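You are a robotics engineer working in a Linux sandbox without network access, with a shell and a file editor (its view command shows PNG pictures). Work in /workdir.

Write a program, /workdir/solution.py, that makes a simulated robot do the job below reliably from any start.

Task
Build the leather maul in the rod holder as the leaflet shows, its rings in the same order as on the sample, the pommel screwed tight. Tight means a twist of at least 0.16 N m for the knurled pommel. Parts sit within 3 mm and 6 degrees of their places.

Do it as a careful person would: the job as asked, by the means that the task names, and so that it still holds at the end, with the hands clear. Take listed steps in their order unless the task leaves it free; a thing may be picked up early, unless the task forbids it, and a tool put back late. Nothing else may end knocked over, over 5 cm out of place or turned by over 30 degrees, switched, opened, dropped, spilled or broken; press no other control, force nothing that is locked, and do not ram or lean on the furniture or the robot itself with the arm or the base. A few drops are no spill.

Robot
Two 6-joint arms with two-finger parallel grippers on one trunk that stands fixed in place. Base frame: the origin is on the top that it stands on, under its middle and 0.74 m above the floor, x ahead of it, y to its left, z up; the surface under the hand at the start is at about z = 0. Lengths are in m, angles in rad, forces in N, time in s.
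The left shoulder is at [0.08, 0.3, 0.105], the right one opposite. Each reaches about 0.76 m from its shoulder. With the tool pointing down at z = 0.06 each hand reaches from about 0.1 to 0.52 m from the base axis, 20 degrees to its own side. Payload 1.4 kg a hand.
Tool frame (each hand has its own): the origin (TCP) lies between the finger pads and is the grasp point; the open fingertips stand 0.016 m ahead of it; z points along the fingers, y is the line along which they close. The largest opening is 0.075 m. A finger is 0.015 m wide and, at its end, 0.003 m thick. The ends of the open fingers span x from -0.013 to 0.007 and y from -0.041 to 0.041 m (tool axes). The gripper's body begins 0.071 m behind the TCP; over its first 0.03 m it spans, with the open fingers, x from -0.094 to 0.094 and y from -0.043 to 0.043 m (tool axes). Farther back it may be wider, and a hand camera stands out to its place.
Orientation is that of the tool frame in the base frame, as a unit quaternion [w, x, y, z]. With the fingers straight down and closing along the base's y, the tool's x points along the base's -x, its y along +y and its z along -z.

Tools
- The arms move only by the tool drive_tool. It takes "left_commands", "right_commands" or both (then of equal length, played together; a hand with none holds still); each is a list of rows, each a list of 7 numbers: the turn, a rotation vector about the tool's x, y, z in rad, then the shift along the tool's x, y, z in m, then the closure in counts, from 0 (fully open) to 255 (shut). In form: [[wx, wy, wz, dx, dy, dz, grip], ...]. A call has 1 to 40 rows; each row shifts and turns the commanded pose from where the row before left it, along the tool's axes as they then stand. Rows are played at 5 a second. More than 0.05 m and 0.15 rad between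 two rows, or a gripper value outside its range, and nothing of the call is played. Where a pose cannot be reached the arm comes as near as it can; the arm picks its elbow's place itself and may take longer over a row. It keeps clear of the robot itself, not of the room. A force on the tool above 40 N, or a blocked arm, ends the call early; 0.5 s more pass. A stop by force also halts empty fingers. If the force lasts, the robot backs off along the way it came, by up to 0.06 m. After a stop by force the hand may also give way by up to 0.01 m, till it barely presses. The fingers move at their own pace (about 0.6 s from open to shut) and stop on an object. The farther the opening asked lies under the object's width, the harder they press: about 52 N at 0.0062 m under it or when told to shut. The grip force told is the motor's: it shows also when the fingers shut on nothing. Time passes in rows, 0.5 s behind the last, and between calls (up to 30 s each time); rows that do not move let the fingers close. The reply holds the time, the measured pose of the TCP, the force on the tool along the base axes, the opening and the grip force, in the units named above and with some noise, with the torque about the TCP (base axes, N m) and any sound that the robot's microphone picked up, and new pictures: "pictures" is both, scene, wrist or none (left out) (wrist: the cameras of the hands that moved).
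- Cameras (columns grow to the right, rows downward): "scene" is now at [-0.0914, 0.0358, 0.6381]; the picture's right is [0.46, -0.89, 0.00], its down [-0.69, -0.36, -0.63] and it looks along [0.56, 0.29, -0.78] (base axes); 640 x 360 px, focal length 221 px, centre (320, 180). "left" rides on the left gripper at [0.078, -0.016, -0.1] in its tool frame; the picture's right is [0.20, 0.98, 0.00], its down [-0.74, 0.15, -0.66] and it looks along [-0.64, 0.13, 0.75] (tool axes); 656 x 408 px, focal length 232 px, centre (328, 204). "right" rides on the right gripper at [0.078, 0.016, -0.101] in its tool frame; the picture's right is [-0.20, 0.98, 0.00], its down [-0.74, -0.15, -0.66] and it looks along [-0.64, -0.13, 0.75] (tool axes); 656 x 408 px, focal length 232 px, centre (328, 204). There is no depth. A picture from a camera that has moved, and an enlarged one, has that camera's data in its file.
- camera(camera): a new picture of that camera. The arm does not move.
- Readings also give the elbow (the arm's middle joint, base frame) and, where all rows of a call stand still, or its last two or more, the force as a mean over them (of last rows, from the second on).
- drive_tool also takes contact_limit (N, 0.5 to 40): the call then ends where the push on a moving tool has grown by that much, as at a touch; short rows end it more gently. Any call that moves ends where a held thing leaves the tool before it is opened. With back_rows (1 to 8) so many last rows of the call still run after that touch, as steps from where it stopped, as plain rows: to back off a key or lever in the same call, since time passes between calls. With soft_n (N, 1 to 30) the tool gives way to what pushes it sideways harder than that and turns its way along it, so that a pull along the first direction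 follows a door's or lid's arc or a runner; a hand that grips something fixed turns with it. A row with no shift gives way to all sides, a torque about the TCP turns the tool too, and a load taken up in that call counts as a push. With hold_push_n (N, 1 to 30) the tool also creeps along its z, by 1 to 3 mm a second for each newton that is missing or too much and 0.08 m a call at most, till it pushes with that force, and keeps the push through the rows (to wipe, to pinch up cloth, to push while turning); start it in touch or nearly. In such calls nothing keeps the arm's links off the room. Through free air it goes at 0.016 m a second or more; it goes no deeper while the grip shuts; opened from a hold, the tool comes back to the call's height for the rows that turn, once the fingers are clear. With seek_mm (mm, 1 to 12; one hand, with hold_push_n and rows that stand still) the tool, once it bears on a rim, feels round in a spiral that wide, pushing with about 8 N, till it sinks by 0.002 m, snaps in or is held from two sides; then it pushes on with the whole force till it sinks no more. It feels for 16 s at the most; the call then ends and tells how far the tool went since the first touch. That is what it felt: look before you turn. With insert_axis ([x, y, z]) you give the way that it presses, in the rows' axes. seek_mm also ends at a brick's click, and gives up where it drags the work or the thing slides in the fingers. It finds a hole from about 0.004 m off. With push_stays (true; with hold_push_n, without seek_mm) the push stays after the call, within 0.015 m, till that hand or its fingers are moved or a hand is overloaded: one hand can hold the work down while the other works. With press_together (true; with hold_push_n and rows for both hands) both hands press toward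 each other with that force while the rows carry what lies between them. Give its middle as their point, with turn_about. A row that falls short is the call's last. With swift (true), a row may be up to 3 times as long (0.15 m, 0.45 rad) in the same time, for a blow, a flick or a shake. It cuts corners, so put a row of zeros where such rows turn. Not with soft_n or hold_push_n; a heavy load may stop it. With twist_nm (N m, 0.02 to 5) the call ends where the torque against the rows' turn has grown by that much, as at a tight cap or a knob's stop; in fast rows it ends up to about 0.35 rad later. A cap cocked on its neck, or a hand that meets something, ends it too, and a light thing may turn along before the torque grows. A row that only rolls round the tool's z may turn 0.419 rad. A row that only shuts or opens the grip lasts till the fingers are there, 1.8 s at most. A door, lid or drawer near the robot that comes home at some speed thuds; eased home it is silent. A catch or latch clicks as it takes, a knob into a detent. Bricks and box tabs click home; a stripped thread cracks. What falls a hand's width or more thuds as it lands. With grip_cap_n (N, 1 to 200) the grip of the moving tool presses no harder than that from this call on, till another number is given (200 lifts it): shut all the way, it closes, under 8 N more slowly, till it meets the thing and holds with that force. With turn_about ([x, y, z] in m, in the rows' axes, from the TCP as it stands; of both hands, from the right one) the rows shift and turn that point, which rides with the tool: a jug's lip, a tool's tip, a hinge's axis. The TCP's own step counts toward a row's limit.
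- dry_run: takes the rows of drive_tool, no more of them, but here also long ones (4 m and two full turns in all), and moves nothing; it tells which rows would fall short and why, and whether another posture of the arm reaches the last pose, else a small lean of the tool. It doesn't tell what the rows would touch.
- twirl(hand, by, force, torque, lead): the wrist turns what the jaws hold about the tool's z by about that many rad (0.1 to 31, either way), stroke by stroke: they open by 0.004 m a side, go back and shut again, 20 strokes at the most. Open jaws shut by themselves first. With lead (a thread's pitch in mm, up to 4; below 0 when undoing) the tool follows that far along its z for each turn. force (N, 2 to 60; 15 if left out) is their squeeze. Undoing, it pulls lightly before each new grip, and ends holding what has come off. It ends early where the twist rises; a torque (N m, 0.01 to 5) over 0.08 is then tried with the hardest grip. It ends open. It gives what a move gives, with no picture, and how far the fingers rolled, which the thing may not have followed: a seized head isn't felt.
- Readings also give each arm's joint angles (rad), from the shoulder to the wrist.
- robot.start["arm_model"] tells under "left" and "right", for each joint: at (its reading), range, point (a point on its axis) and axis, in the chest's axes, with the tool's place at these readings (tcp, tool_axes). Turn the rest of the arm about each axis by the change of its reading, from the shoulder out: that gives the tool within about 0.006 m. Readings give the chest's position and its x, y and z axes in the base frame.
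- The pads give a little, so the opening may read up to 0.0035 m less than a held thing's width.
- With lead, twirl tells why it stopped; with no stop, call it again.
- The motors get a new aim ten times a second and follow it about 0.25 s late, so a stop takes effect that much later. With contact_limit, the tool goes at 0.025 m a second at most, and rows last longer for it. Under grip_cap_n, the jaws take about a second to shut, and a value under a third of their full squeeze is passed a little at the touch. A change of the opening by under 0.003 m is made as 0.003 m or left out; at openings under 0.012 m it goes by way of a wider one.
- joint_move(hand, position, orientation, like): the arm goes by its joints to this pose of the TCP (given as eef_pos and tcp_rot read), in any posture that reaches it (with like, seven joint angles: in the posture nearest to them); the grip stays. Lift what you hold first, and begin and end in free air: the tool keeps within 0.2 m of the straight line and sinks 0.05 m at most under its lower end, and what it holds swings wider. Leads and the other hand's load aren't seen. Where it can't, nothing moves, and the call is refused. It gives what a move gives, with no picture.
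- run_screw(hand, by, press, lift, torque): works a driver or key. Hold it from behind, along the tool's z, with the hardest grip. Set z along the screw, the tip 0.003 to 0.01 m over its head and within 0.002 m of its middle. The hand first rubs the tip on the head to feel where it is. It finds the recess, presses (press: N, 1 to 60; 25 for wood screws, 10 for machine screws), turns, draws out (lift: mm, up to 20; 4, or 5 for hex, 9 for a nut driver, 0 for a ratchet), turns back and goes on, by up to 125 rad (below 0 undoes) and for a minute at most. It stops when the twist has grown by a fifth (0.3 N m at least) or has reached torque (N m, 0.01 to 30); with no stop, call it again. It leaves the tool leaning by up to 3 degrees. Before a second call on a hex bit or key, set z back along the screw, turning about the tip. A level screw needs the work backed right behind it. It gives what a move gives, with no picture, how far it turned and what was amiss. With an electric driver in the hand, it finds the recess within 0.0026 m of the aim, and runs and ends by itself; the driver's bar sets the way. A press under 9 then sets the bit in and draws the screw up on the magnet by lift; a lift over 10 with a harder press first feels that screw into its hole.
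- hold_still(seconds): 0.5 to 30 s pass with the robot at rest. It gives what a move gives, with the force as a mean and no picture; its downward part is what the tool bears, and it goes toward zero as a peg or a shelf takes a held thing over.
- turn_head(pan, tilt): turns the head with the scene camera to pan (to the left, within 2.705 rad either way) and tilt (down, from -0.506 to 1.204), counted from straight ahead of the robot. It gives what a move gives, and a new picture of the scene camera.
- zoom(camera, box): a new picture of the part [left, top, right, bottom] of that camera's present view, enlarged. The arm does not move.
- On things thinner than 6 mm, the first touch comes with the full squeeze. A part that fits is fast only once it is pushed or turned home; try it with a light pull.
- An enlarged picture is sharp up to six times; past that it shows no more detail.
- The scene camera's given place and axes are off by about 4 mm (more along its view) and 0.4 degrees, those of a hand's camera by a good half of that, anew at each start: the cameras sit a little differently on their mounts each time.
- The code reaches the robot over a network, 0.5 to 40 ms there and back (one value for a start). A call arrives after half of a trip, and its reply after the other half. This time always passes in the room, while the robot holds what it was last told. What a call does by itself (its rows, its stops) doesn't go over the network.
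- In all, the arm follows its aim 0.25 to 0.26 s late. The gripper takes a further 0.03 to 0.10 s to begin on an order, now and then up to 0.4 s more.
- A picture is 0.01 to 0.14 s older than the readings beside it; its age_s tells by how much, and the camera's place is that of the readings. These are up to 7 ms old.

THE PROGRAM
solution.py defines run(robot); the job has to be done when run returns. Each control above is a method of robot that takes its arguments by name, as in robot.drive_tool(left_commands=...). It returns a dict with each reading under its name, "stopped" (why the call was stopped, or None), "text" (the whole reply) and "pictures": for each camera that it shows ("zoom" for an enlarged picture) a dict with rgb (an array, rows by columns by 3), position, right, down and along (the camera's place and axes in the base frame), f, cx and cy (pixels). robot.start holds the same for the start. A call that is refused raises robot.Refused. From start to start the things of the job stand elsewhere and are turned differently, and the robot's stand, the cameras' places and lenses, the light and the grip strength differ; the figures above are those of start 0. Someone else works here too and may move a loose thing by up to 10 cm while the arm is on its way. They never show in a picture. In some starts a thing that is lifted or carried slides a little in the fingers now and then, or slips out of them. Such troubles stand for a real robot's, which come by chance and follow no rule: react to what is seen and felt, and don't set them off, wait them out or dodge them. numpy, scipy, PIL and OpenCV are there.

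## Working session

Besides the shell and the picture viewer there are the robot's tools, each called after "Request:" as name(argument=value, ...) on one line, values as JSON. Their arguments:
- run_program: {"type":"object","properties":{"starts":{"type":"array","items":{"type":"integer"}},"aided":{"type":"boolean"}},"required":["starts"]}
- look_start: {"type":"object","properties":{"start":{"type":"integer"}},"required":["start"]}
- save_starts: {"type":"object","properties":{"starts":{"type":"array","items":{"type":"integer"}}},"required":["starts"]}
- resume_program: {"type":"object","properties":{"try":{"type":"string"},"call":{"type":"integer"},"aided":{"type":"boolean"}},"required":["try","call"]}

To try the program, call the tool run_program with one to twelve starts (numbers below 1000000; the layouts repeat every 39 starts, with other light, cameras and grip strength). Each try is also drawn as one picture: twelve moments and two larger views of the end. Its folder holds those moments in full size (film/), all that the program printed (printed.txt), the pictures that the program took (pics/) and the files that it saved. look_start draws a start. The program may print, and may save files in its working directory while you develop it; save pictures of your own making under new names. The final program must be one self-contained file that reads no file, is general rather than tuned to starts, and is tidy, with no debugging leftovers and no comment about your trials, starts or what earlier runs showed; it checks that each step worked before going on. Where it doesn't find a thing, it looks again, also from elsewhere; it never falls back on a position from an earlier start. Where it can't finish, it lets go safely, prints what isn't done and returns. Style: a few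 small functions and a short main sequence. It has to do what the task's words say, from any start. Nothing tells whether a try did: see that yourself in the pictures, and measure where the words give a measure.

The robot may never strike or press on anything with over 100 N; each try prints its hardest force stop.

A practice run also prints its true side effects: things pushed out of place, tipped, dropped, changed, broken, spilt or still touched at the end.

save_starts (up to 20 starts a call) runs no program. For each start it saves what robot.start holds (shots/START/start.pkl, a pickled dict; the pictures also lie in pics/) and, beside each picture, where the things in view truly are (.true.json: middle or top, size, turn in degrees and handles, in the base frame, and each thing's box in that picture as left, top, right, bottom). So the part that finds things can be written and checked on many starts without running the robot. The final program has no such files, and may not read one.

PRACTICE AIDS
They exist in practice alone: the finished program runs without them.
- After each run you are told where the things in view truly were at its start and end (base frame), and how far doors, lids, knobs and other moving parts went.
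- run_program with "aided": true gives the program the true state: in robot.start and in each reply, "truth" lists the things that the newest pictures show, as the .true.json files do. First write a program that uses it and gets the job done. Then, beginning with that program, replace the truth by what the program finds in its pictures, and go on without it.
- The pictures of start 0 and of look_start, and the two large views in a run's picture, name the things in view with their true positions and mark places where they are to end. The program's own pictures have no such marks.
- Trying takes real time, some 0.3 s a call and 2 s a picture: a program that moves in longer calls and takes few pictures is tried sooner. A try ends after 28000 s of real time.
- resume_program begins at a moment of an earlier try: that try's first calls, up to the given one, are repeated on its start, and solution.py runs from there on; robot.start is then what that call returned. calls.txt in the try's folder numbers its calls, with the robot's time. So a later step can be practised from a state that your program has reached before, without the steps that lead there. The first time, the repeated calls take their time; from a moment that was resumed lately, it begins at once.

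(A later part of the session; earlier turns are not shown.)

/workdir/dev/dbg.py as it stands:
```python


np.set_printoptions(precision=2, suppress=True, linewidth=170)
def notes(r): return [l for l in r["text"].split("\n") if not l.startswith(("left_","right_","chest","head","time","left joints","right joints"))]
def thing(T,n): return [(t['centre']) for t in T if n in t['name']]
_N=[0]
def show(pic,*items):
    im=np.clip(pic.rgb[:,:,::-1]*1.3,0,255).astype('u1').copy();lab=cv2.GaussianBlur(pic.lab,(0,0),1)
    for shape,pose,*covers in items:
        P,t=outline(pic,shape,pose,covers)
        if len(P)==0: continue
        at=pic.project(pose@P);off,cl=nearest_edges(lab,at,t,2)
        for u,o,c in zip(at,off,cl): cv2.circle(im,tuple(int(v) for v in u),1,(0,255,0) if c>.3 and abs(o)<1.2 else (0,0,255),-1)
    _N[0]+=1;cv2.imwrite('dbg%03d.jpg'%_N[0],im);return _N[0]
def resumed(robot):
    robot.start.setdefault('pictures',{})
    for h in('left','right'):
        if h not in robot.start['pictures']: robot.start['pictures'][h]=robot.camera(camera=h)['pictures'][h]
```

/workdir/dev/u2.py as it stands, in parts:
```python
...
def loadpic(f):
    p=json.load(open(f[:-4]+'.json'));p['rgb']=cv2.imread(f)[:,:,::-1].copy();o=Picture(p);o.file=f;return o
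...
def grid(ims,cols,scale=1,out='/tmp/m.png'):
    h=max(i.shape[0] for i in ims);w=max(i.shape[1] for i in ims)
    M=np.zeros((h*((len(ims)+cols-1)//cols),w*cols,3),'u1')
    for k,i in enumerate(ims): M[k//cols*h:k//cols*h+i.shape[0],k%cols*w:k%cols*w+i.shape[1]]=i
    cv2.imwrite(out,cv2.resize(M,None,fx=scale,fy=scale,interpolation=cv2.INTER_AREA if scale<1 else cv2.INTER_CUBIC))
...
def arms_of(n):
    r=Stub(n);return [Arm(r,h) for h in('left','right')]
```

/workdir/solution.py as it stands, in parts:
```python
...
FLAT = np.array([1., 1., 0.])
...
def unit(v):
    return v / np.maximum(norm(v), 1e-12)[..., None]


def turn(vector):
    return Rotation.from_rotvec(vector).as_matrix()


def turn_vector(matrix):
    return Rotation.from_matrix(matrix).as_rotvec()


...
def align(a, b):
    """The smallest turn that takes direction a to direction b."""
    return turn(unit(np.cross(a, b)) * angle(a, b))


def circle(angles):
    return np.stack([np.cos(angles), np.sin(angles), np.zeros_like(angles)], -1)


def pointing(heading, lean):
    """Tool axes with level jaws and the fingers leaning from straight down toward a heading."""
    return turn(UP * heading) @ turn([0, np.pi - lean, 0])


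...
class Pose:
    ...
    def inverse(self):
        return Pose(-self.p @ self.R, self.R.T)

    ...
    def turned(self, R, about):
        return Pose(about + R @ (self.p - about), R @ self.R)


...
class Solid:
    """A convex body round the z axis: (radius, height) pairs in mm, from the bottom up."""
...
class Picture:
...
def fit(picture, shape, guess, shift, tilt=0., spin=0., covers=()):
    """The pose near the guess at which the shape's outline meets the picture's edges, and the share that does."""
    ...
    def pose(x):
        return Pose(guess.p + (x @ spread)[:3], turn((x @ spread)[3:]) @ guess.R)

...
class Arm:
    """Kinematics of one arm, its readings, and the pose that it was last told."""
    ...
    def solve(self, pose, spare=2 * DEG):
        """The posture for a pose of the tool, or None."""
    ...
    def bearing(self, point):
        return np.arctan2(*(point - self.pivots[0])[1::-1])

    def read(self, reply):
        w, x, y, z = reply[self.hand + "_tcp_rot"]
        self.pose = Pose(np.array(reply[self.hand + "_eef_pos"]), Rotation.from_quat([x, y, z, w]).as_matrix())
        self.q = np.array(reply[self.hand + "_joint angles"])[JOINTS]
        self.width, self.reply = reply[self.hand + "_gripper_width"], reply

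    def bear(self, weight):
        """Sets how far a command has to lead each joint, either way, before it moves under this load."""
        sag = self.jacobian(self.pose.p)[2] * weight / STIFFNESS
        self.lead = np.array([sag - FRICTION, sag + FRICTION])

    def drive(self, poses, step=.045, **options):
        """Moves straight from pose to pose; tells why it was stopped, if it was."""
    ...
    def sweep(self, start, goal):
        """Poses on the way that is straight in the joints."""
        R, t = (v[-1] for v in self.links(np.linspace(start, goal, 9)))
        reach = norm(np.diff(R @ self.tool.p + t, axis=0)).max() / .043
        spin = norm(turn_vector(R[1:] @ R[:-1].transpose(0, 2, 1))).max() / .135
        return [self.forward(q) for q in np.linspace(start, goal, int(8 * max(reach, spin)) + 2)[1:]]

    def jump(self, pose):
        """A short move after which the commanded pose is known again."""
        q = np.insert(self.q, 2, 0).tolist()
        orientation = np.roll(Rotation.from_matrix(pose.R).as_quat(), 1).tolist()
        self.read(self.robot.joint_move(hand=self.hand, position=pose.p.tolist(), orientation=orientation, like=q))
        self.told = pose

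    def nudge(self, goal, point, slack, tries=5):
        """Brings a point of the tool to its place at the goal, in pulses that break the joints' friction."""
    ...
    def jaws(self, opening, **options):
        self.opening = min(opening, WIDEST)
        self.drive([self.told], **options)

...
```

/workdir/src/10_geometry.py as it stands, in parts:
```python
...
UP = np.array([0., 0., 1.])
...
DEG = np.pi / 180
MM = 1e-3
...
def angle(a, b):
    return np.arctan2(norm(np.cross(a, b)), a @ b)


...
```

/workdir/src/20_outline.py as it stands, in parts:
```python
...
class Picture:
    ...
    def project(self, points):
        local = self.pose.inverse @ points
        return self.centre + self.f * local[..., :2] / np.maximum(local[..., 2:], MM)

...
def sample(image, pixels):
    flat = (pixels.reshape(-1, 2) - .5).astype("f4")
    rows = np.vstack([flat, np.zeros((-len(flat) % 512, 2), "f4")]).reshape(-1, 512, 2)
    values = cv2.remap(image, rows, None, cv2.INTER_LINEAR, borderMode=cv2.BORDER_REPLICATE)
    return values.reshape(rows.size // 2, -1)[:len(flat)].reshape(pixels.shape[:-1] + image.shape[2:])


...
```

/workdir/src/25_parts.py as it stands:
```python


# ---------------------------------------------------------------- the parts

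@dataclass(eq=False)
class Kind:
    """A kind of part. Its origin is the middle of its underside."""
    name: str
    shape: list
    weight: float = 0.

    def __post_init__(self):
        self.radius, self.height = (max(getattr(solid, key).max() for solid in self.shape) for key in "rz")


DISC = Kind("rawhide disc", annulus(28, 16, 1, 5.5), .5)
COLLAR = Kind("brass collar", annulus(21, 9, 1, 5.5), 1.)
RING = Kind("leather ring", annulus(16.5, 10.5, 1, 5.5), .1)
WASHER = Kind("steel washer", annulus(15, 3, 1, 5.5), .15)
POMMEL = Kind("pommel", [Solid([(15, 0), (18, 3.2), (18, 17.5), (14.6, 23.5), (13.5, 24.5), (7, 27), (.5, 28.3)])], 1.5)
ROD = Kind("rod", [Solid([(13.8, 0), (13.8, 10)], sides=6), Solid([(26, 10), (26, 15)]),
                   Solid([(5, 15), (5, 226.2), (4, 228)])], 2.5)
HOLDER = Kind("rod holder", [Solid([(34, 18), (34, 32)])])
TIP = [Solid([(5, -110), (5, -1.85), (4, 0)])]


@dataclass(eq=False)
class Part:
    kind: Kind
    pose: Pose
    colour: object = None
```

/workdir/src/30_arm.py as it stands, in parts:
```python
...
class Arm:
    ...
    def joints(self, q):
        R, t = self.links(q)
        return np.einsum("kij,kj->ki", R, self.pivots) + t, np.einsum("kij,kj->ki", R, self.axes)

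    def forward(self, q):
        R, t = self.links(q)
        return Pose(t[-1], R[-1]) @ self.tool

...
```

View /tmp/m.png

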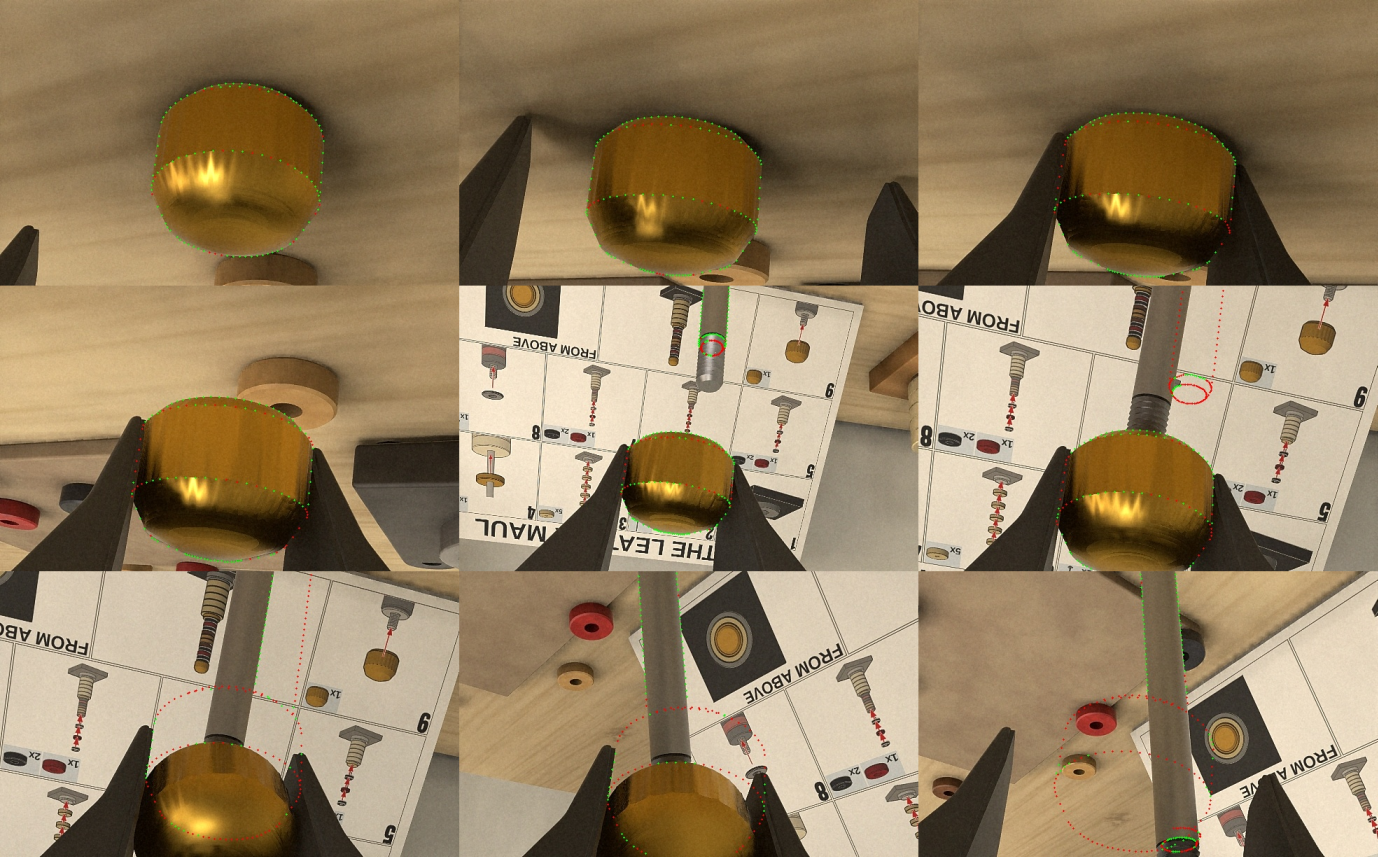

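```bash
cd /workdir
cd dev; python3 - <<'E'
from u2 import *
np.set_printoptions(precision=3)
L,R=arms_of(4)
for q in ([0,-50,115,3,90,0],[0,-50,125,0,90,0],[0,-50,135,-15,90,0],[0,-45,140,-30,90,0],[0,-60,140,-20,90,0],[0,-40,150,-50,90,0]):
    q=np.array(q)*DEG;P=R.forward(q);C=P@R.mount
    print(q/DEG,'tcp',P.p,'lean',angle(P.axis,-UP)/DEG,'cam',C.p,C.axis,'elbow',R.joints(q)[0][2],'bend',R.joints(q)[0][3])
    for hy in(.207,.057,-.143):
        for j in(0,20,40,60):
            qq=q.copy();qq[0]=j*DEG*np.sign(R.axes[0,2]);R.view.pose=R.forward(qq)@R.mount
            print('   ',hy,j,R.view.project(np.array([.31,hy,.249])).round(),end='')
        print()
E
```

```text
[  0. -50. 115.   3.  90.   0.] tcp [ 0.314 -0.3    0.482] lean 111.9929763755901 cam [ 0.25  -0.284  0.372] [ 0.46  -0.133  0.878] elbow [-0.122 -0.3    0.275] bend [ 0.074 -0.3    0.433]
    0.207 0 [105399. -42046.]    0.207 20 [ 76263. -70423.]    0.207 40 [ 2859. -5770.]    0.207 60 [  211. -1261.]
    0.057 0 [ 71352. -36731.]    0.057 20 [ 45169. -54905.]    0.057 40 [ 12894. -63172.]    0.057 60 [-1538. -4970.]
    -0.143 0 [ 25956. -29645.]    -0.143 20 [  3710. -34214.]    -0.143 40 [-19627. -31371.]    -0.143 60 [-41241. -21461.]
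[  0. -50. 125.   0.  90.   0.] tcp [ 0.342 -0.3    0.416] lean 104.9929764054085 cam [ 0.266 -0.284  0.314] [ 0.563 -0.133  0.816] elbow [-0.122 -0.3    0.275] bend [ 0.099 -0.3    0.396]
    0.207 0 [108304. -33923.]    0.207 20 [ 7534. -5247.]    0.207 40 [ 766. -596.]    0.207 60 [ 311. -327.]
    0.057 0 [ 74257. -28609.]    0.057 20 [ 48657. -45288.]    0.057 40 [ 625. -753.]    0.057 60 [ 111. -401.]
    -0.143 0 [ 28861. -21522.]    -0.143 20 [  6826. -25551.]    -0.143 40 [-4840. -6820.]    -0.143 60 [-38276. -13183.]
[  0. -50. 135. -15.  90.   0.] tcp [ 0.357 -0.3    0.397] lean 109.99297638436742 cam [ 0.29  -0.284  0.289] [ 0.49  -0.133  0.862] elbow [-0.122 -0.3    0.275] bend [ 0.117 -0.3    0.356]
    0.207 0 [109721. -25612.]    0.207 20 [ 25280. -16413.]    0.207 40 [ 860. -686.]    0.207 60 [ 309. -368.]
    0.057 0 [ 75674. -20298.]    0.057 20 [ 49655. -38077.]    0.057 40 [ 697. -792.]    0.057 60 [  91. -393.]
    -0.143 0 [ 30278. -13211.]    -0.143 20 [  8091. -17637.]    -0.143 40 [-3663. -3638.]    -0.143 60 [-24564.  -3266.]
[  0. -45. 140. -30.  90.   0.] tcp [ 0.379 -0.3    0.392] lean 114.99297636194275 cam [ 0.321 -0.284  0.278] [ 0.413 -0.133  0.901] elbow [-0.107 -0.3    0.292] bend [ 0.143 -0.3    0.33 ]
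    0.207 0 [110766. -17569.]    0.207 20 [ 81273. -46747.]    0.207 40 [ 1143. -1048.]    0.207 60 [ 302. -497.]
    0.057 0 [ 76719. -12255.]    0.057 20 [ 50295. -30970.]    0.057 40 [  986. -1288.]    0.057 60 [   3. -509.]
    -0.143 0 [31323. -5169.]    -0.143 20 [ 8990. -9933.]    -0.143 40 [-14356.  -7110.]    -0.143 60 [-35899.   2959.]
[  0. -60. 140. -20.  90.   0.] tcp [ 0.312 -0.3    0.421] lean 119.99297633761122 cam [ 0.264 -0.284  0.303] [ 0.333 -0.133  0.934] elbow [-0.149 -0.3    0.237] bend [ 0.082 -0.3    0.339]
    0.207 0 [108547. -30995.]    0.207 20 [ 78477. -61304.]    0.207 40 [ 1819. -2871.]    0.207 60 [  240. -1036.]
    0.057 0 [ 74499. -25681.]    0.057 20 [ 47685. -45160.]    0.057 40 [ 1956. -5819.]    0.057 60 [ -264. -1346.]
    -0.143 0 [ 29103. -18595.]    -0.143 20 [  6630. -23635.]    -0.143 40 [-16731. -20840.]    -0.143 60 [-38159. -10546.]
[  0. -40. 150. -50.  90.   0.] tcp [ 0.391 -0.3    0.362] lean 119.99297633761122 cam [ 0.343 -0.284  0.244] [ 0.333 -0.133  0.934] elbow [-0.09  -0.3    0.307] bend [ 0.161 -0.3    0.28 ]
    0.207 0 [112790.  -9603.]    0.207 20 [ 82721. -39912.]    0.207 40 [1113. -861.]    0.207 60 [ 311. -440.]
    0.057 0 [78743. -4289.]    0.057 20 [ 51929. -23768.]    0.057 40 [ 831. -672.]    0.057 60 [  77. -287.]
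    -0.143 0 [33347.  2797.]    -0.143 20 [10873. -2243.]    -0.143 40 [-510.  227.]    -0.143 60 [-1593.   801.]
```

View /workdir/start0/pics/000_right.png

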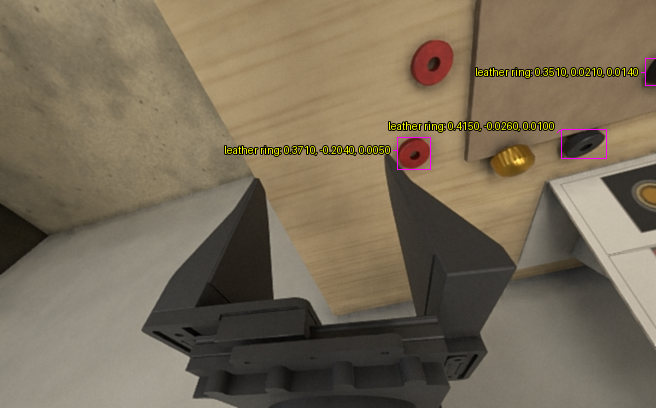

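```bash
cd /workdir; python3 - <<'E'
s=open('src/25_parts.py').read()
s=s.replace('TIP = [Solid([(5, -110), (5, -1.85), (4, 0)])]','TIP = [Solid([(5, -50), (5, -18.4)]), Solid([(4.98, -18.4), (4.98, -1.85), (4, 0)])]')
s+='''

@dataclass
class Fingers:
    """Both fingers in the tool's frame, for what they hide."""
    width: float
    middle: float

    def hides(self, points, eye):
        x, y, z = (points + unit(eye - points) * np.arange(0, .05, .002)[:, None, None]).T
        back, out = .017 - z, abs(y - self.middle) - self.width / 2
        return ((back > 0) & (x < .008) & (x > -.004 - 1.2 * back) & (out > -.0007) & (out < .004 + .35 * back)).any(1)
'''
open('src/25_parts.py','w').write(s)
E
cat > dev/p1.py <<'E'
def run(robot):
    resumed(robot)
    a=Arm(robot,'left');a.jump(a.pose);a.bear(0);b=Arm(robot,'right')
    tip=Pose(np.array([.31,.157,.249]));S=POMMEL.shape
    h=b.bearing(tip.p);R=pointing(h,50*DEG);b.jump(Pose(np.array([.06,-.3,.32])+.2*circle(h),R));print(b.q/DEG)
    d=Pose(np.array([.136,.109,0.]))
    pic=a.look(d.p,4);d,q=fit(pic,S,d,.005,.04);print(d.p*1e3,d.axis,q)
    R=align(UP,d.axis)@pointing(a.bearing(d.p)+35*DEG,36*DEG)
    g=Pose(d@[0,0,.010]-R@[0,0,.008],R)
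    a.nudge(g,np.zeros(3),[.0015,.0015,.001,.03,.03,.05])
    fing=lambda:([Fingers(a.width,held.p[1])],a.pose)
    held=a.pose.inverse@d
    for i in range(3):
        pic=a.look(d@[0,0,.012],3.5);d,q=fit(pic,S,d,.003,.03,covers=[fing()]);show(pic,(S,d,fing()));held=a.pose.inverse@d;print('in hand',held.p*1e3,held.axis,q,a.width)
        if i==0: a.jaws(0,grip_cap_n=25);held.p[1]=0
        if i==1: a.drive([a.told+[0,0,.06]]);d=a.pose@held
    a.jump(Pose(np.array([.2,.1,.32]),pointing(a.bearing(d.p)+35*DEG,40*DEG)))
    Rp=pointing(a.bearing(tip.p)+30*DEG,36*DEG)
    def goal(dz,psi=0):
        R=turn(tip.axis*psi)@align(Rp@held.axis,tip.axis)@Rp
        return Pose(tip@[0,0,dz]-R@held.p,R)
    side=None
    def look(s,k=3.5):
        nonlocal tip,held,side
        pic=a.look(a.pose@held.p,k)
        p,q=fit(pic,S,a.pose@held,.002,.03,covers=[fing()]);held=a.pose.inverse@p
        tip,q2=fit(pic,TIP,tip,s,s*8,covers=[(S,p)]);n=show(pic,(S,p,fing()),(TIP,tip,(S,p)))
        f=unit(a.pose.axis*FLAT);B=np.array([f,np.cross(UP,f),UP])
        print(n,'own  fwd,left,up',B@(tip.inverse@p.p)*1e3,'tilt',B@np.cross(tip.axis,p.axis)/DEG,'q %.2f %.2f'%(q,q2),'tip',tip.p*1e3,tip.axis,held.p*1e3)
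        pic2=b.look((side or tip).p,6 if side else 4)
        if side is None: side,q2=fit(pic2,TIP,tip,.012,.05)
        M=side@tip.inverse;F=(fing()[0],M@a.pose)
        p2,q=fit(pic2,S,M@p,.003,.04,covers=[F])
        side,q2=fit(pic2,TIP,side,.002,.01,covers=[(S,p2)]);n=show(pic2,(S,p2,F),(TIP,side,(S,p2)))
        d1,d2=tip.inverse@p.p,side.inverse@p2.p
        W=[np.eye(3)-.97*np.outer(v,v) for v in(unit(tip.p-pic.pose.p),unit(side.p-pic2.pose.p))]
        d=np.linalg.solve(W[0]+W[1],W[0]@d1+W[1]@d2)
        print(n,'side fwd,left,up',B@d2*1e3,'tilt',B@np.cross(side.axis,p2.axis)/DEG,'q %.2f %.2f'%(q,q2),'tip',side.p*1e3,side.axis,'both',B@d*1e3)
        tip=tip+tip.R@(d1-d)
    a.jump(goal(.035));look(.006,2.5);a.bear(1.5)
    a.nudge(goal(.012),held.p,[.002,.002,.003,.02,.02,.05]);look(.002)
    for i in range(2):
        a.nudge(goal(.003),held.p,[.0004,.0004,.001,.02,.02,.1]);look(.001)
    t0=tip
    a.nudge(goal(-.004),held.p,[.0004,.0004,.001,.05,.05,.1],1);look(.001);print(notes(a.reply))
    a.drive([a.told+[0,0,-.008]],.004);look(.001);print(notes(a.reply))
    for s in range(4):
        c=a.told@held.p;s0=a.told;z0=(a.pose@held.p)[2];R0=a.pose.R
        r=a.drive([s0.turned(turn(-t0.axis*k*6*DEG),c) for k in range(1,11)])
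        T=a.reply['truth'];print(s,'turned',turn_vector(a.pose.R@R0.T)/DEG,a.reply['left_ft_force'],a.reply['left_torque'],thing(T,'maul rod'),thing(T,'pommel'),notes(a.reply),'dz',((a.pose@held.p)[2]-z0)*1e3,'off',(a.pose@held.p-t0.p)*1e3);look(.003)
        z=(t0.inverse@(a.pose@held.p))[2]
        a.jaws(.06);look(.004);print(thing(a.reply['truth'],'pommel'))
        tip=t0
        a.drive([goal(z,-k*6*DEG) for k in range(10,-1,-1)]);a.bear(0)
        a.nudge(goal(z),held.p,[.002,.002,.002,.03,.03,.1]);look(.004)
        a.jaws(0);a.drive([a.told+[0,0,-.005]])
E
cat src/[0-8]*.py dev/dbg.py dev/p1.py > solution.py
```

```text
(no output)
```

Request:
resume_program(try="016_start4", call=82, aided=true)

```text
start 4: the program ran to its end; ended at 175 s after 87 calls; force stops 0; side effects: ml rod is still touched; picture: runs/025_start4/film.png
truly, at the start (base frame, m): rod holder middle [0.31, 0.157, 0.016], turned -90.0 degrees; maul rod middle [0.45, 0.535, 0.114], turned -118.0 degrees; rawhide disc middle [0.118, 0.422, 0.008], turned 148.0 degrees; rawhide disc middle [0.254, 0.302, 0.017], turned -90.0 degrees; rawhide disc middle [0.39, 0.674, 0.008], turned -56.0 degrees; rawhide disc middle [0.329, 0.347, 0.017], turned -90.0 degrees; brass collar middle [0.46, 0.449, 0.009], turned 60.0 degrees; leather ring middle [0.451, 0.031, 0.014], turned -2.0 degrees; leather ring middle [0.452, -0.068, 0.014], turned 75.0 degrees; leather ring middle [0.409, 0.107, 0.005], turned -102.0 degrees; leather ring middle [0.245, -0.104, 0.014], turned -7.0 degrees; leather ring middle [0.202, 0.086, 0.005], turned 172.0 degrees; leather ring middle [0.493, -0.153, 0.005], turned 138.0 degrees; leather ring middle [0.41, -0.265, 0.005], turned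 54.0 degrees; leather ring middle [0.107, -0.026, 0.005], turned -17.0 degrees; leather ring middle [0.304, -0.121, 0.014], turned 149.0 degrees
truly, at the end (base frame, m): rod holder middle [0.31, 0.157, 0.016], turned -90.0 degrees; maul rod middle [0.311, 0.151, 0.137], turned -151.0 degrees; rawhide disc middle [0.118, 0.422, 0.008], turned 148.0 degrees; rawhide disc middle [0.212, 0.392, 0.015], turned -21.0 degrees; rawhide disc middle [0.254, 0.301, 0.017], turned -90.0 degrees; rawhide disc middle [0.39, 0.674, 0.008], turned -56.0 degrees; rawhide disc middle [0.328, 0.346, 0.017], turned -90.0 degrees; brass collar middle [0.46, 0.448, 0.009], turned 61.0 degrees; leather ring middle [0.451, 0.031, 0.014], turned -2.0 degrees; leather ring middle [0.452, -0.069, 0.014], turned 75.0 degrees; leather ring middle [0.409, 0.107, 0.005], turned -102.0 degrees; leather ring middle [0.245, -0.104, 0.014], turned -7.0 degrees; leather ring middle [0.202, 0.086, 0.005], turned 172.0 degrees; leather ring middle [0.493, -0.153, 0.005], turned 138.0 degrees; leather ring middle [0.41, -0.265, 0.005], turned 54.0 degrees; leather ring middle [0.107, -0.026, 0.005], turned -17.0 degrees
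 -6.08  3.3 ] tilt [-2.86 -0.21  0.06] q 0.20 0.14 tip [361.81 169.74 242.77] [0.1  0.03 0.99] both [19.19 -4.75  3.33]
[]
26 own  fwd,left,up [  2.83  10.88 -20.57] tilt [ 3.87  2.45 -0.25] q 0.15 0.22 tip [306.67 152.22 258.95] [0.04 0.04 1.  ] [ 8.23 12.28 16.57]
27 side fwd,left,up [  6.46   9.73 -17.84] tilt [ 3.77  0.75 -0.36] q 0.13 0.27 tip [357.58 170.24 236.1 ] [0.09 0.04 1.  ] both [  6.75  11.57 -19.9 ]
2 turned [ -1.78  -0.78 -58.28] [-4.0, -1.8, -5.3] [0.04, -0.08, 0.1] [[0.31, 0.157, 0.135]] [] [] dz -4.431592709004284 off [  0.89   0.74 -22.75]
28 own  fwd,left,up [ -4.51  14.7  -19.16] tilt [ 4.92  4.19 -0.2 ] q 0.27 0.31 tip [305.34 153.84 252.05] [0.04 0.01 1.  ] [ 7.57 16.75 15.48]
29 side fwd,left,up [  2.28  18.83 -22.06] tilt [ 3.93  3.95 -0.34] q 0.15 0.49 tip [356.34 171.66 240.44] [0.08 0.05 1.  ] both [  3.32  16.69 -21.47]
30 own  fwd,left,up [  9.69   6.68 -15.03] tilt [ 4.41  3.42 -0.14] q 0.11 0.17 tip [303.81 167.8  243.84] [0.04 0.01 1.  ] [ 8.76 15.91 19.1 ]
31 side fwd,left,up [ 3.59  3.91 -5.99] tilt [ 3.81  0.45 -0.15] q 0.23 0.27 tip [360.79 167.61 236.54] [0.11 0.02 0.99] both [ 2.02  4.78 -9.13]
[]
32 own  fwd,left,up [  0.48   5.72 -18.51] tilt [-2.07  1.11  0.11] q 0.15 0.28 tip [308.64 151.93 249.48] [ 0.04 -0.02  1.  ] [ 8.59 13.79 19.56]
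33 side fwd,left,up [  3.4    4.79 -17.21] tilt [-1.4   1.78  0.05] q 0.08 0.17 tip [358.65 169.03 236.28] [0.11 0.03 0.99] both [  3.72   6.61 -18.49]
3 turned [ -1.67  -0.63 -59.18] [-4.3, -1.9, -6.3] [0.03, -0.1, 0.11] [[0.31, 0.157, 0.135]] [] [] dz -6.466004662479041 off [ -0.66  -2.88 -29.08]
34 own  fwd,left,up [ -1.78  11.35 -16.89] tilt [ 1.42  1.95 -0.12] q 0.26 0.39 tip [305.9  152.73 246.48] [ 0.05 -0.01  1.  ] [ 4.18 17.14 17.16]
35 side fwd,left,up [  2.74  14.94 -19.86] tilt [ 0.18  2.5  -0.23] q 0.15 0.46 tip [356.24 171.17 240.5 ] [0.09 0.04 1.  ] both [  3.97  13.27 -18.94]
36 own  fwd,left,up [ 11.36  -3.85 -19.57] tilt [-1.33  1.08  0.04] q 0.09 0.15 tip [316.18 168.22 251.32] [ 0.02 -0.03  1.  ] [ 3.11 18.39 17.18]
37 side fwd,left,up [  3.03  -9.   -11.03] tilt [-1.48 -0.48  0.07] q 0.26 0.23 tip [360.3  167.48 238.44] [0.11 0.02 0.99] both [  1.84  -8.15 -14.25]
[]
38 own  fwd,left,up [  0.95  -4.36 -15.05] tilt [-0.22 -0.61  0.02] q 0.41 0.76 tip [311.61 161.33 249.11] [0.04 0.02 1.  ] [-0.05 14.13 15.7 ]
39 side fwd,left,up [  9.21  -8.19 -18.49] tilt [-3.52  1.84  0.16] q 0.37 0.62 tip [355.64 170.51 241.07] [0.08 0.04 1.  ] both [ 11.65  -0.65 -18.44]
```

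```bash
cd /workdir; head -27 runs/025_start4/printed.txt | cut -c1-200; cd dev; python3 - <<'E'
from u2 import *
ims=[cv2.imread('/workdir/runs/025_start4/dbg%03d.jpg'%i) for i in (4,5,10,11,14,15,17,18,19)]
grid(ims,3,.7)
E
```

```text
[ 61.42 -33.69  89.73  74.71  89.21  -0.69]
[134.89 112.73  -2.32] [ 0.03 -0.01  1.  ] 0.5976200274408662
in hand [ 2.32 -5.08 20.99] [-0.57  0.02 -0.82] 0.677856639972059 0.0742
in hand [ 5.22  1.96 17.81] [-0.57 -0.   -0.82] 0.6503379256183088 0.0339
in hand [ 6.14  2.83 17.64] [-0.57 -0.01 -0.82] 0.649808597162287 0.0339
4 own  fwd,left,up [ 4.33 -9.32 38.84] tilt [ 1.52 -4.75 -0.03] q 0.29 0.75 tip [307.25 163.59 245.97] [0.04 0.01 1.  ] [ 9.84  3.11 16.12]
5 side fwd,left,up [  8.81 -13.34  43.76] tilt [ 6.35  2.13 -0.79] q 0.22 0.68 tip [360.23 177.21 238.76] [0.1  0.08 0.99] both [  7.79 -10.19  40.67]
6 own  fwd,left,up [-7.77  0.25  7.95] tilt [-0.54 -0.63  0.03] q 0.27 0.92 tip [311.23 160.87 247.47] [0.03 0.01 1.  ] [ 9.91 -0.73 16.42]
7 side fwd,left,up [-8.7   2.25  0.81] tilt [ 0.59 -0.61 -0.01] q 0.11 0.68 tip [359.28 175.99 239.1 ] [0.1  0.07 0.99] both [-7.51  1.01  3.92]
8 own  fwd,left,up [-2.1   0.71  3.03] tilt [-0.73 -0.99  0.04] q 0.24 0.74 tip [311.44 160.65 251.93] [0.03 0.01 1.  ] [11.65  0.95 15.3 ]
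9 side fwd,left,up [-2.38  0.92  0.66] tilt [-1.07 -1.15  0.18] q 0.08 0.68 tip [358.99 175.59 239.21] [0.09 0.07 0.99] both [-1.77  0.97  1.59]
10 own  fwd,left,up [-0.41  0.06  2.42] tilt [-0.84 -2.07  0.05] q 0.24 0.76 tip [311.4  160.64 253.33] [0.03 0.01 1.  ] [11.75  1.34 15.53]
11 side fwd,left,up [-0.83  0.31  0.81] tilt [-1.08 -1.87  0.22] q 0.08 0.67 tip [358.99 175.49 239.22] [0.09 0.06 0.99] both [-0.43  0.22  1.51]
12 own  fwd,left,up [ 1.4  -0.75 -2.72] tilt [ 0.91  0.21 -0.03] q 0.23 0.75 tip [311.29 160.93 253.43] [0.03 0.01 1.  ] [10.64  1.17 15.31]
13 side fwd,left,up [ 9.88 -5.47 -0.2 ] tilt [-0.82  1.99 -0.06] q 0.21 0.67 tip [358.58 174.68 239.44] [0.09 0.06 0.99] both [10.74 -0.25 -3.88]
[]
14 own  fwd,left,up [ 7.1   0.04 -1.25] tilt [ 0.82  1.88 -0.04] q 0.24 0.67 tip [307.08 160.4  250.73] [0.02 0.01 1.  ] [ 7.66  1.18 13.22]
15 side fwd,left,up [12.06 -2.56 -0.62] tilt [-1.51  2.11 -0.  ] q 0.22 0.70 tip [357.92 174.06 239.67] [0.09 0.06 0.99] both [12.7   0.42 -2.44]
[]
0 turned [ -1.9   -1.11 -58.03] [-5.0, -0.6, -5.7] [0.03, -0.1, 0.1] [[0.31, 0.157, 0.135]] [] [] dz -2.39548398434708 off [ 5.59 -0.77 -7.34]
16 own  fwd,left,up [ 4.69  8.58 -2.97] tilt [ 0.52  0.41 -0.01] q 0.22 0.92 tip [310.88 161.59 248.24] [0.02 0.02 1.  ] [ 8.26  5.21 14.85]
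17 side fwd,left,up [ 7.2  11.19 -0.75] tilt [-0.48  1.45 -0.15] q 0.22 0.68 tip [357.51 173.3  239.89] [0.08 0.06 0.99] both [ 6.96  9.54 -2.14]
18 own  fwd,left,up [ 3.   10.44 -2.11] tilt [ 1.14 -0.83  0.01] q 0.13 0.92 tip [311.65 161.89 247.26] [0.04 0.   1.  ] [10.01  9.18 14.94]
19 side fwd,left,up [-1.48  8.05 -2.68] tilt [ 0.93 -3.    0.31] q 0.16 0.75 tip [357.46 173.09 239.98] [0.08 0.05 0.99] both [-1.14  9.19 -1.58]
[]
20 own  fwd,left,up [-1.35  1.25 -1.02] tilt [ 1.93  2.47 -0.12] q 0.17 0.96 tip [311.06 161.24 246.7 ] [0.04 0.01 1.  ] [ 9.92 10.12 14.77]
21 side fwd,left,up [1.   0.85 0.48] tilt [ 0.94  2.85 -0.24] q 0.11 0.69 tip [356.99 172.55 240.09] [0.08 0.05 1.  ] both [ 0.57  1.41 -0.64]
```

View /tmp/m.png

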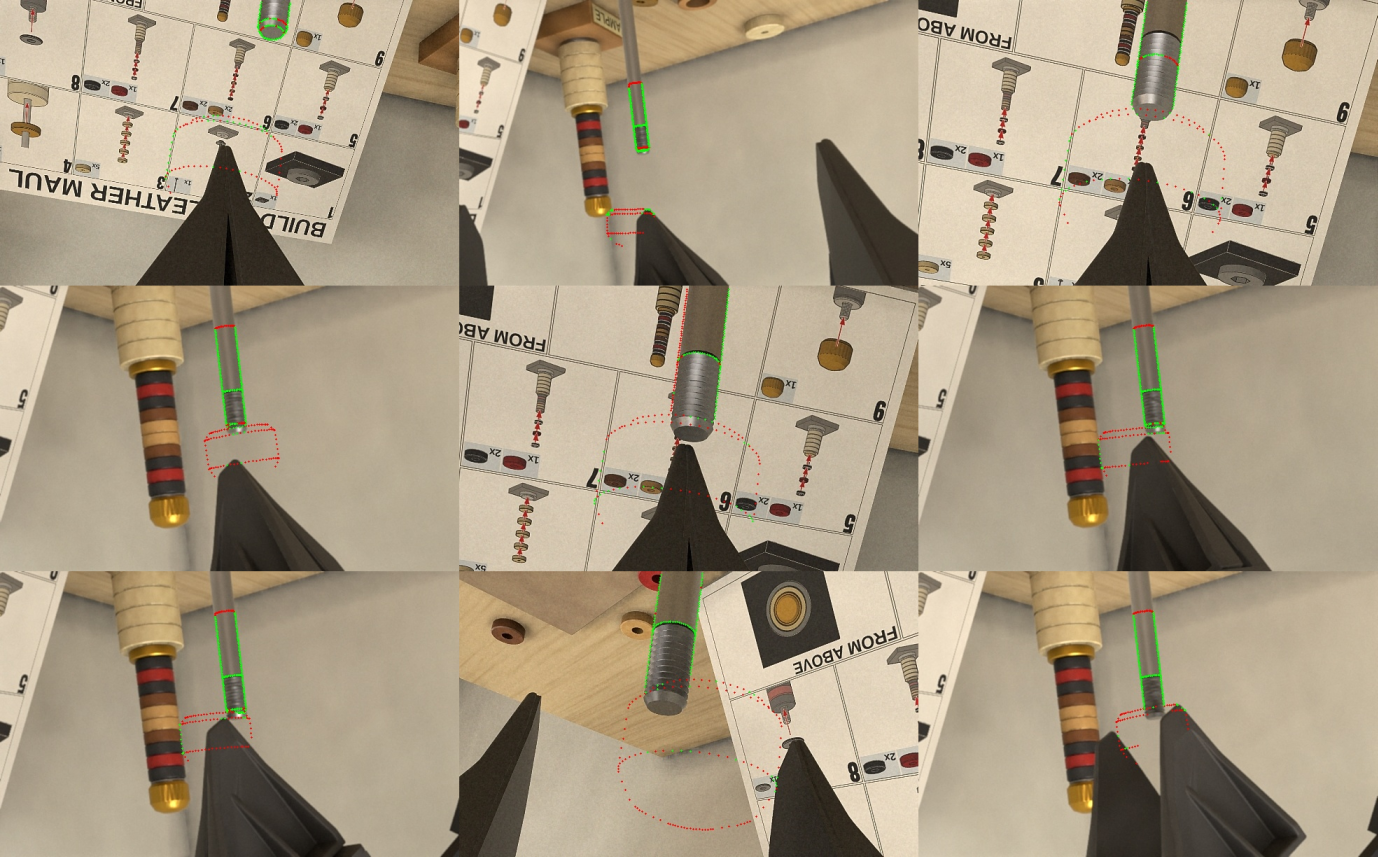

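```bash
cd /workdir; sed -n 83,103p runs/025_start4/calls.txt | tr '\n' ';'; ls runs/025_start4/film; cd dev; python3 - <<'E'
from u2 import *
ims=[cv2.imread('/workdir/runs/025_start4/dbg%03d.jpg'%i) for i in (1,2,3)]
fs=sorted(glob.glob('/workdir/runs/025_start4/film/*.png'))
ims+=[cv2.imread(fs[i]) for i in (1,2,11)]
grid(ims,3,.7)
E
```

```text
83 96.2 s camera;84 96.3 s camera;85 97.2 s joint_move;86 98.6 s joint_move;87 98.6 s zoom;88 99.6 s drive_tool;89 100.8 s drive_tool;90 101.7 s drive_tool;91 102.6 s drive_tool;92 103.6 s drive_tool;93 103.6 s zoom;94 106.4 s drive_tool;95 106.5 s zoom;96 107.6 s drive_tool;97 107.6 s zoom;98 109.3 s joint_move;99 110.4 s joint_move;100 110.4 s zoom;101 110.6 s zoom;102 112.0 s drive_tool;103 112.9 s drive_tool;00_95s.png
01_101s.png
02_106s.png
03_113s.png
04_119s.png
05_127s.png
06_135s.png
07_143s.png
08_152s.png
09_161s.png
10_170s.png
11_175s.png
```

View /tmp/m.png

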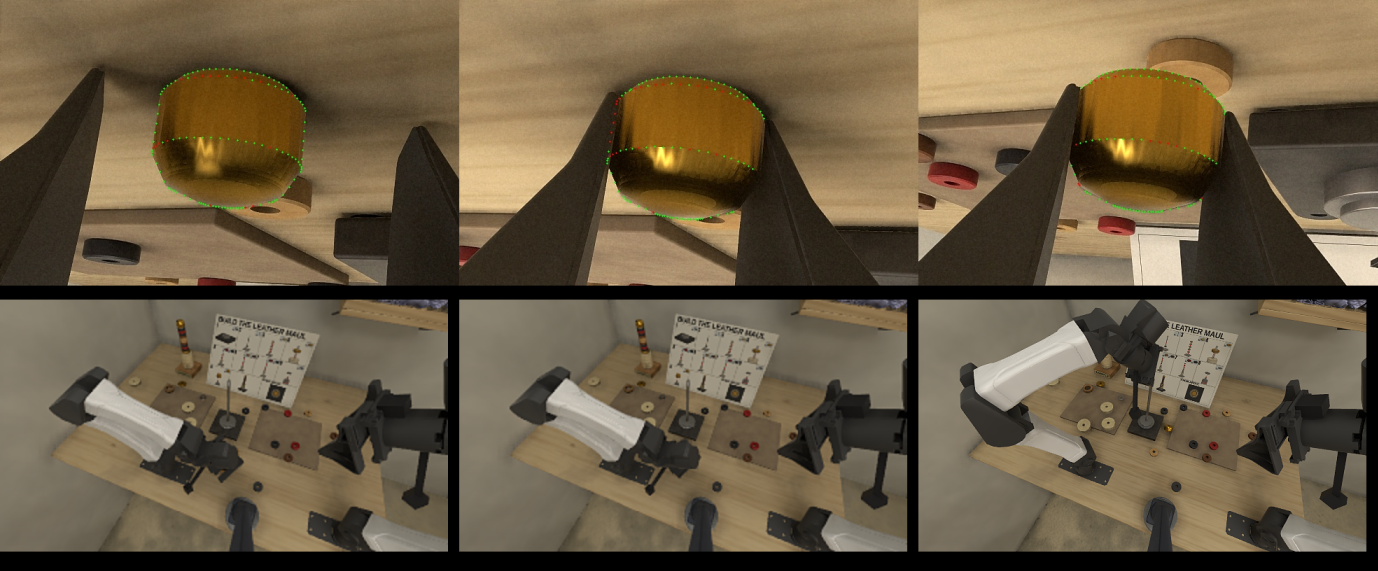

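```bash
cd /workdir/dev; python3 - <<'E'
from u2 import *
fs=sorted(glob.glob('/workdir/runs/025_start4/pics/*zoom.png'))
L,R=arms_of(4)
tip=Pose(np.array([.3111,.1612,.2472]),align(UP,unit(np.array([.035,.01,1]))));side=Pose(np.array([.357,.1725,.2401]),align(UP,unit(np.array([.085,.05,1]))))
ims=[]
for i in (10,14,16):
    o,s=loadpic(fs[i-1]),loadpic(fs[i])
    tool=side@tip.inverse@o.pose@L.mount.inverse
    zs=np.arange(-50,30,.125)*MM;xs=np.arange(-50,25,.125)*MM
    G=np.stack([*np.meshgrid(xs,[0],zs,indexing='ij')],-1)[:,0].transpose(1,0,2)
    im=np.clip(sample(s.rgb,s.project(tool@G))[:,:,::-1]*1.8,0,255).astype('u1').copy()
    for v in range(-50,30,10):
        cv2.line(im,(0,(v+50)*8),(600,(v+50)*8),(0,255,255) if v==0 else (255,200,0),1);cv2.line(im,((v+50)*8,0),((v+50)*8,640),(0,255,255) if v==0 else (255,200,0),1)
    ims.append(im);print(tool.inverse@s.pose.p)
grid(ims,3,.75)
E
```

```text
[-0.08  0.18  0.17]
[-0.07  0.17  0.18]
[-0.14  0.21  0.27]
```

View /tmp/m.png

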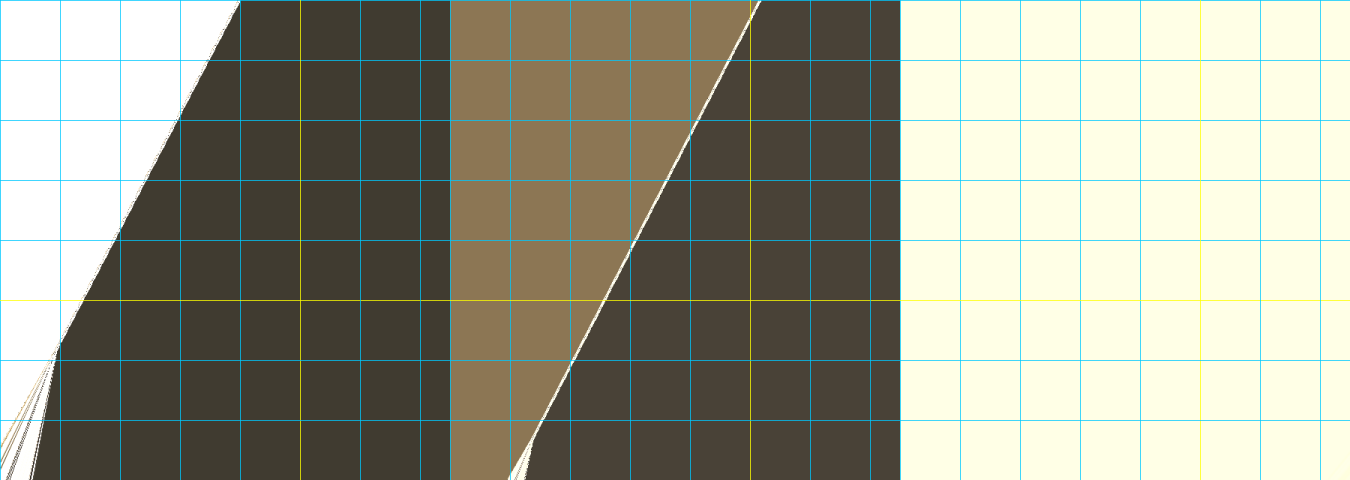

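```bash
cd /workdir/dev; python3 - <<'E'
from u2 import *
fs=sorted(glob.glob('/workdir/runs/025_start4/pics/*zoom.png'))
L,R=arms_of(4)
tip=Pose(np.array([.3111,.1612,.2472]),align(UP,unit(np.array([.035,.01,1]))));side=Pose(np.array([.357,.1725,.2401]),align(UP,unit(np.array([.085,.05,1]))))
ims=[]
for i in (10,14,20):
    o,s=loadpic(fs[i]),loadpic(fs[i+1])
    tool=side@tip.inverse@o.pose@L.mount.inverse
    zs=np.arange(-50,30,.125)*MM;xs=np.arange(-50,25,.125)*MM
    G=np.stack([*np.meshgrid(xs,[0],zs,indexing='ij')],-1)[:,0].transpose(1,0,2)
    im=np.clip(sample(s.rgb,s.project(tool@G))[:,:,::-1]*1.8,0,255).astype('u1').copy()
    for v in range(-50,30,10):
        cv2.line(im,(0,(v+50)*8),(600,(v+50)*8),(0,255,255) if v==0 else (255,200,0),1);cv2.line(im,((v+50)*8,0),((v+50)*8,640),(0,255,255) if v==0 else (255,200,0),1)
    ims.append(im);print(tool.inverse@s.pose.p)
grid(ims,3,.7)
E
```

```text
[ 0.23 -0.41 -0.16]
[ 0.23 -0.41 -0.17]
[ 0.22 -0.4  -0.16]
```

View /tmp/m.png

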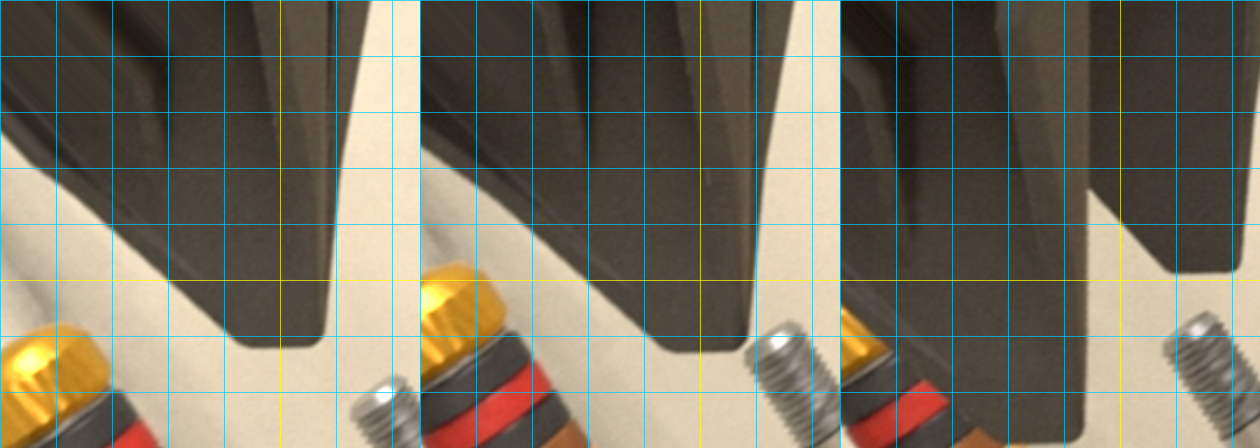

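```bash
cd /workdir; python3 - <<'E'
s=open('dev/p1.py').read()
s=s.replace("a.jaws(0,grip_cap_n=25)","a.jaws(0,grip_cap_n=200)")
s=s.replace("    a.jump(Pose(np.array([.2,.1,.32]),pointing(a.bearing(d.p)+35*DEG,40*DEG)))\n","    print(a.drive(a.sweep(a.q,a.solve(Pose(np.array([.2,.1,.32]),pointing(a.bearing(d.p)+35*DEG,40*DEG))))),a.width)\n")
s=s.replace("a.jump(goal(.035));look","print(a.drive([goal(.04)]),a.width);look")
s=s.replace("R@[0,0,.008]","R@[0,0,.006]")
s=s.replace("a.jaws(0);","a.jaws(0,grip_cap_n=25);")
s=s.replace("        tip=tip+tip.R@(d1-d)\n","        tip=tip+tip.R@(d1-d)\n        assert a.width>.02\n")
open('dev/p1.py','w').write(s)
s=open('src/25_parts.py').read()
s=s.replace("(x > -.004 - 1.2 * back)","(x > -.008 - 1.15 * back)").replace(".017 - z",".016 - z")
open('src/25_parts.py','w').write(s)
E
cat src/[0-8]*.py dev/dbg.py dev/p1.py > solution.py
```

```text
(no output)
```

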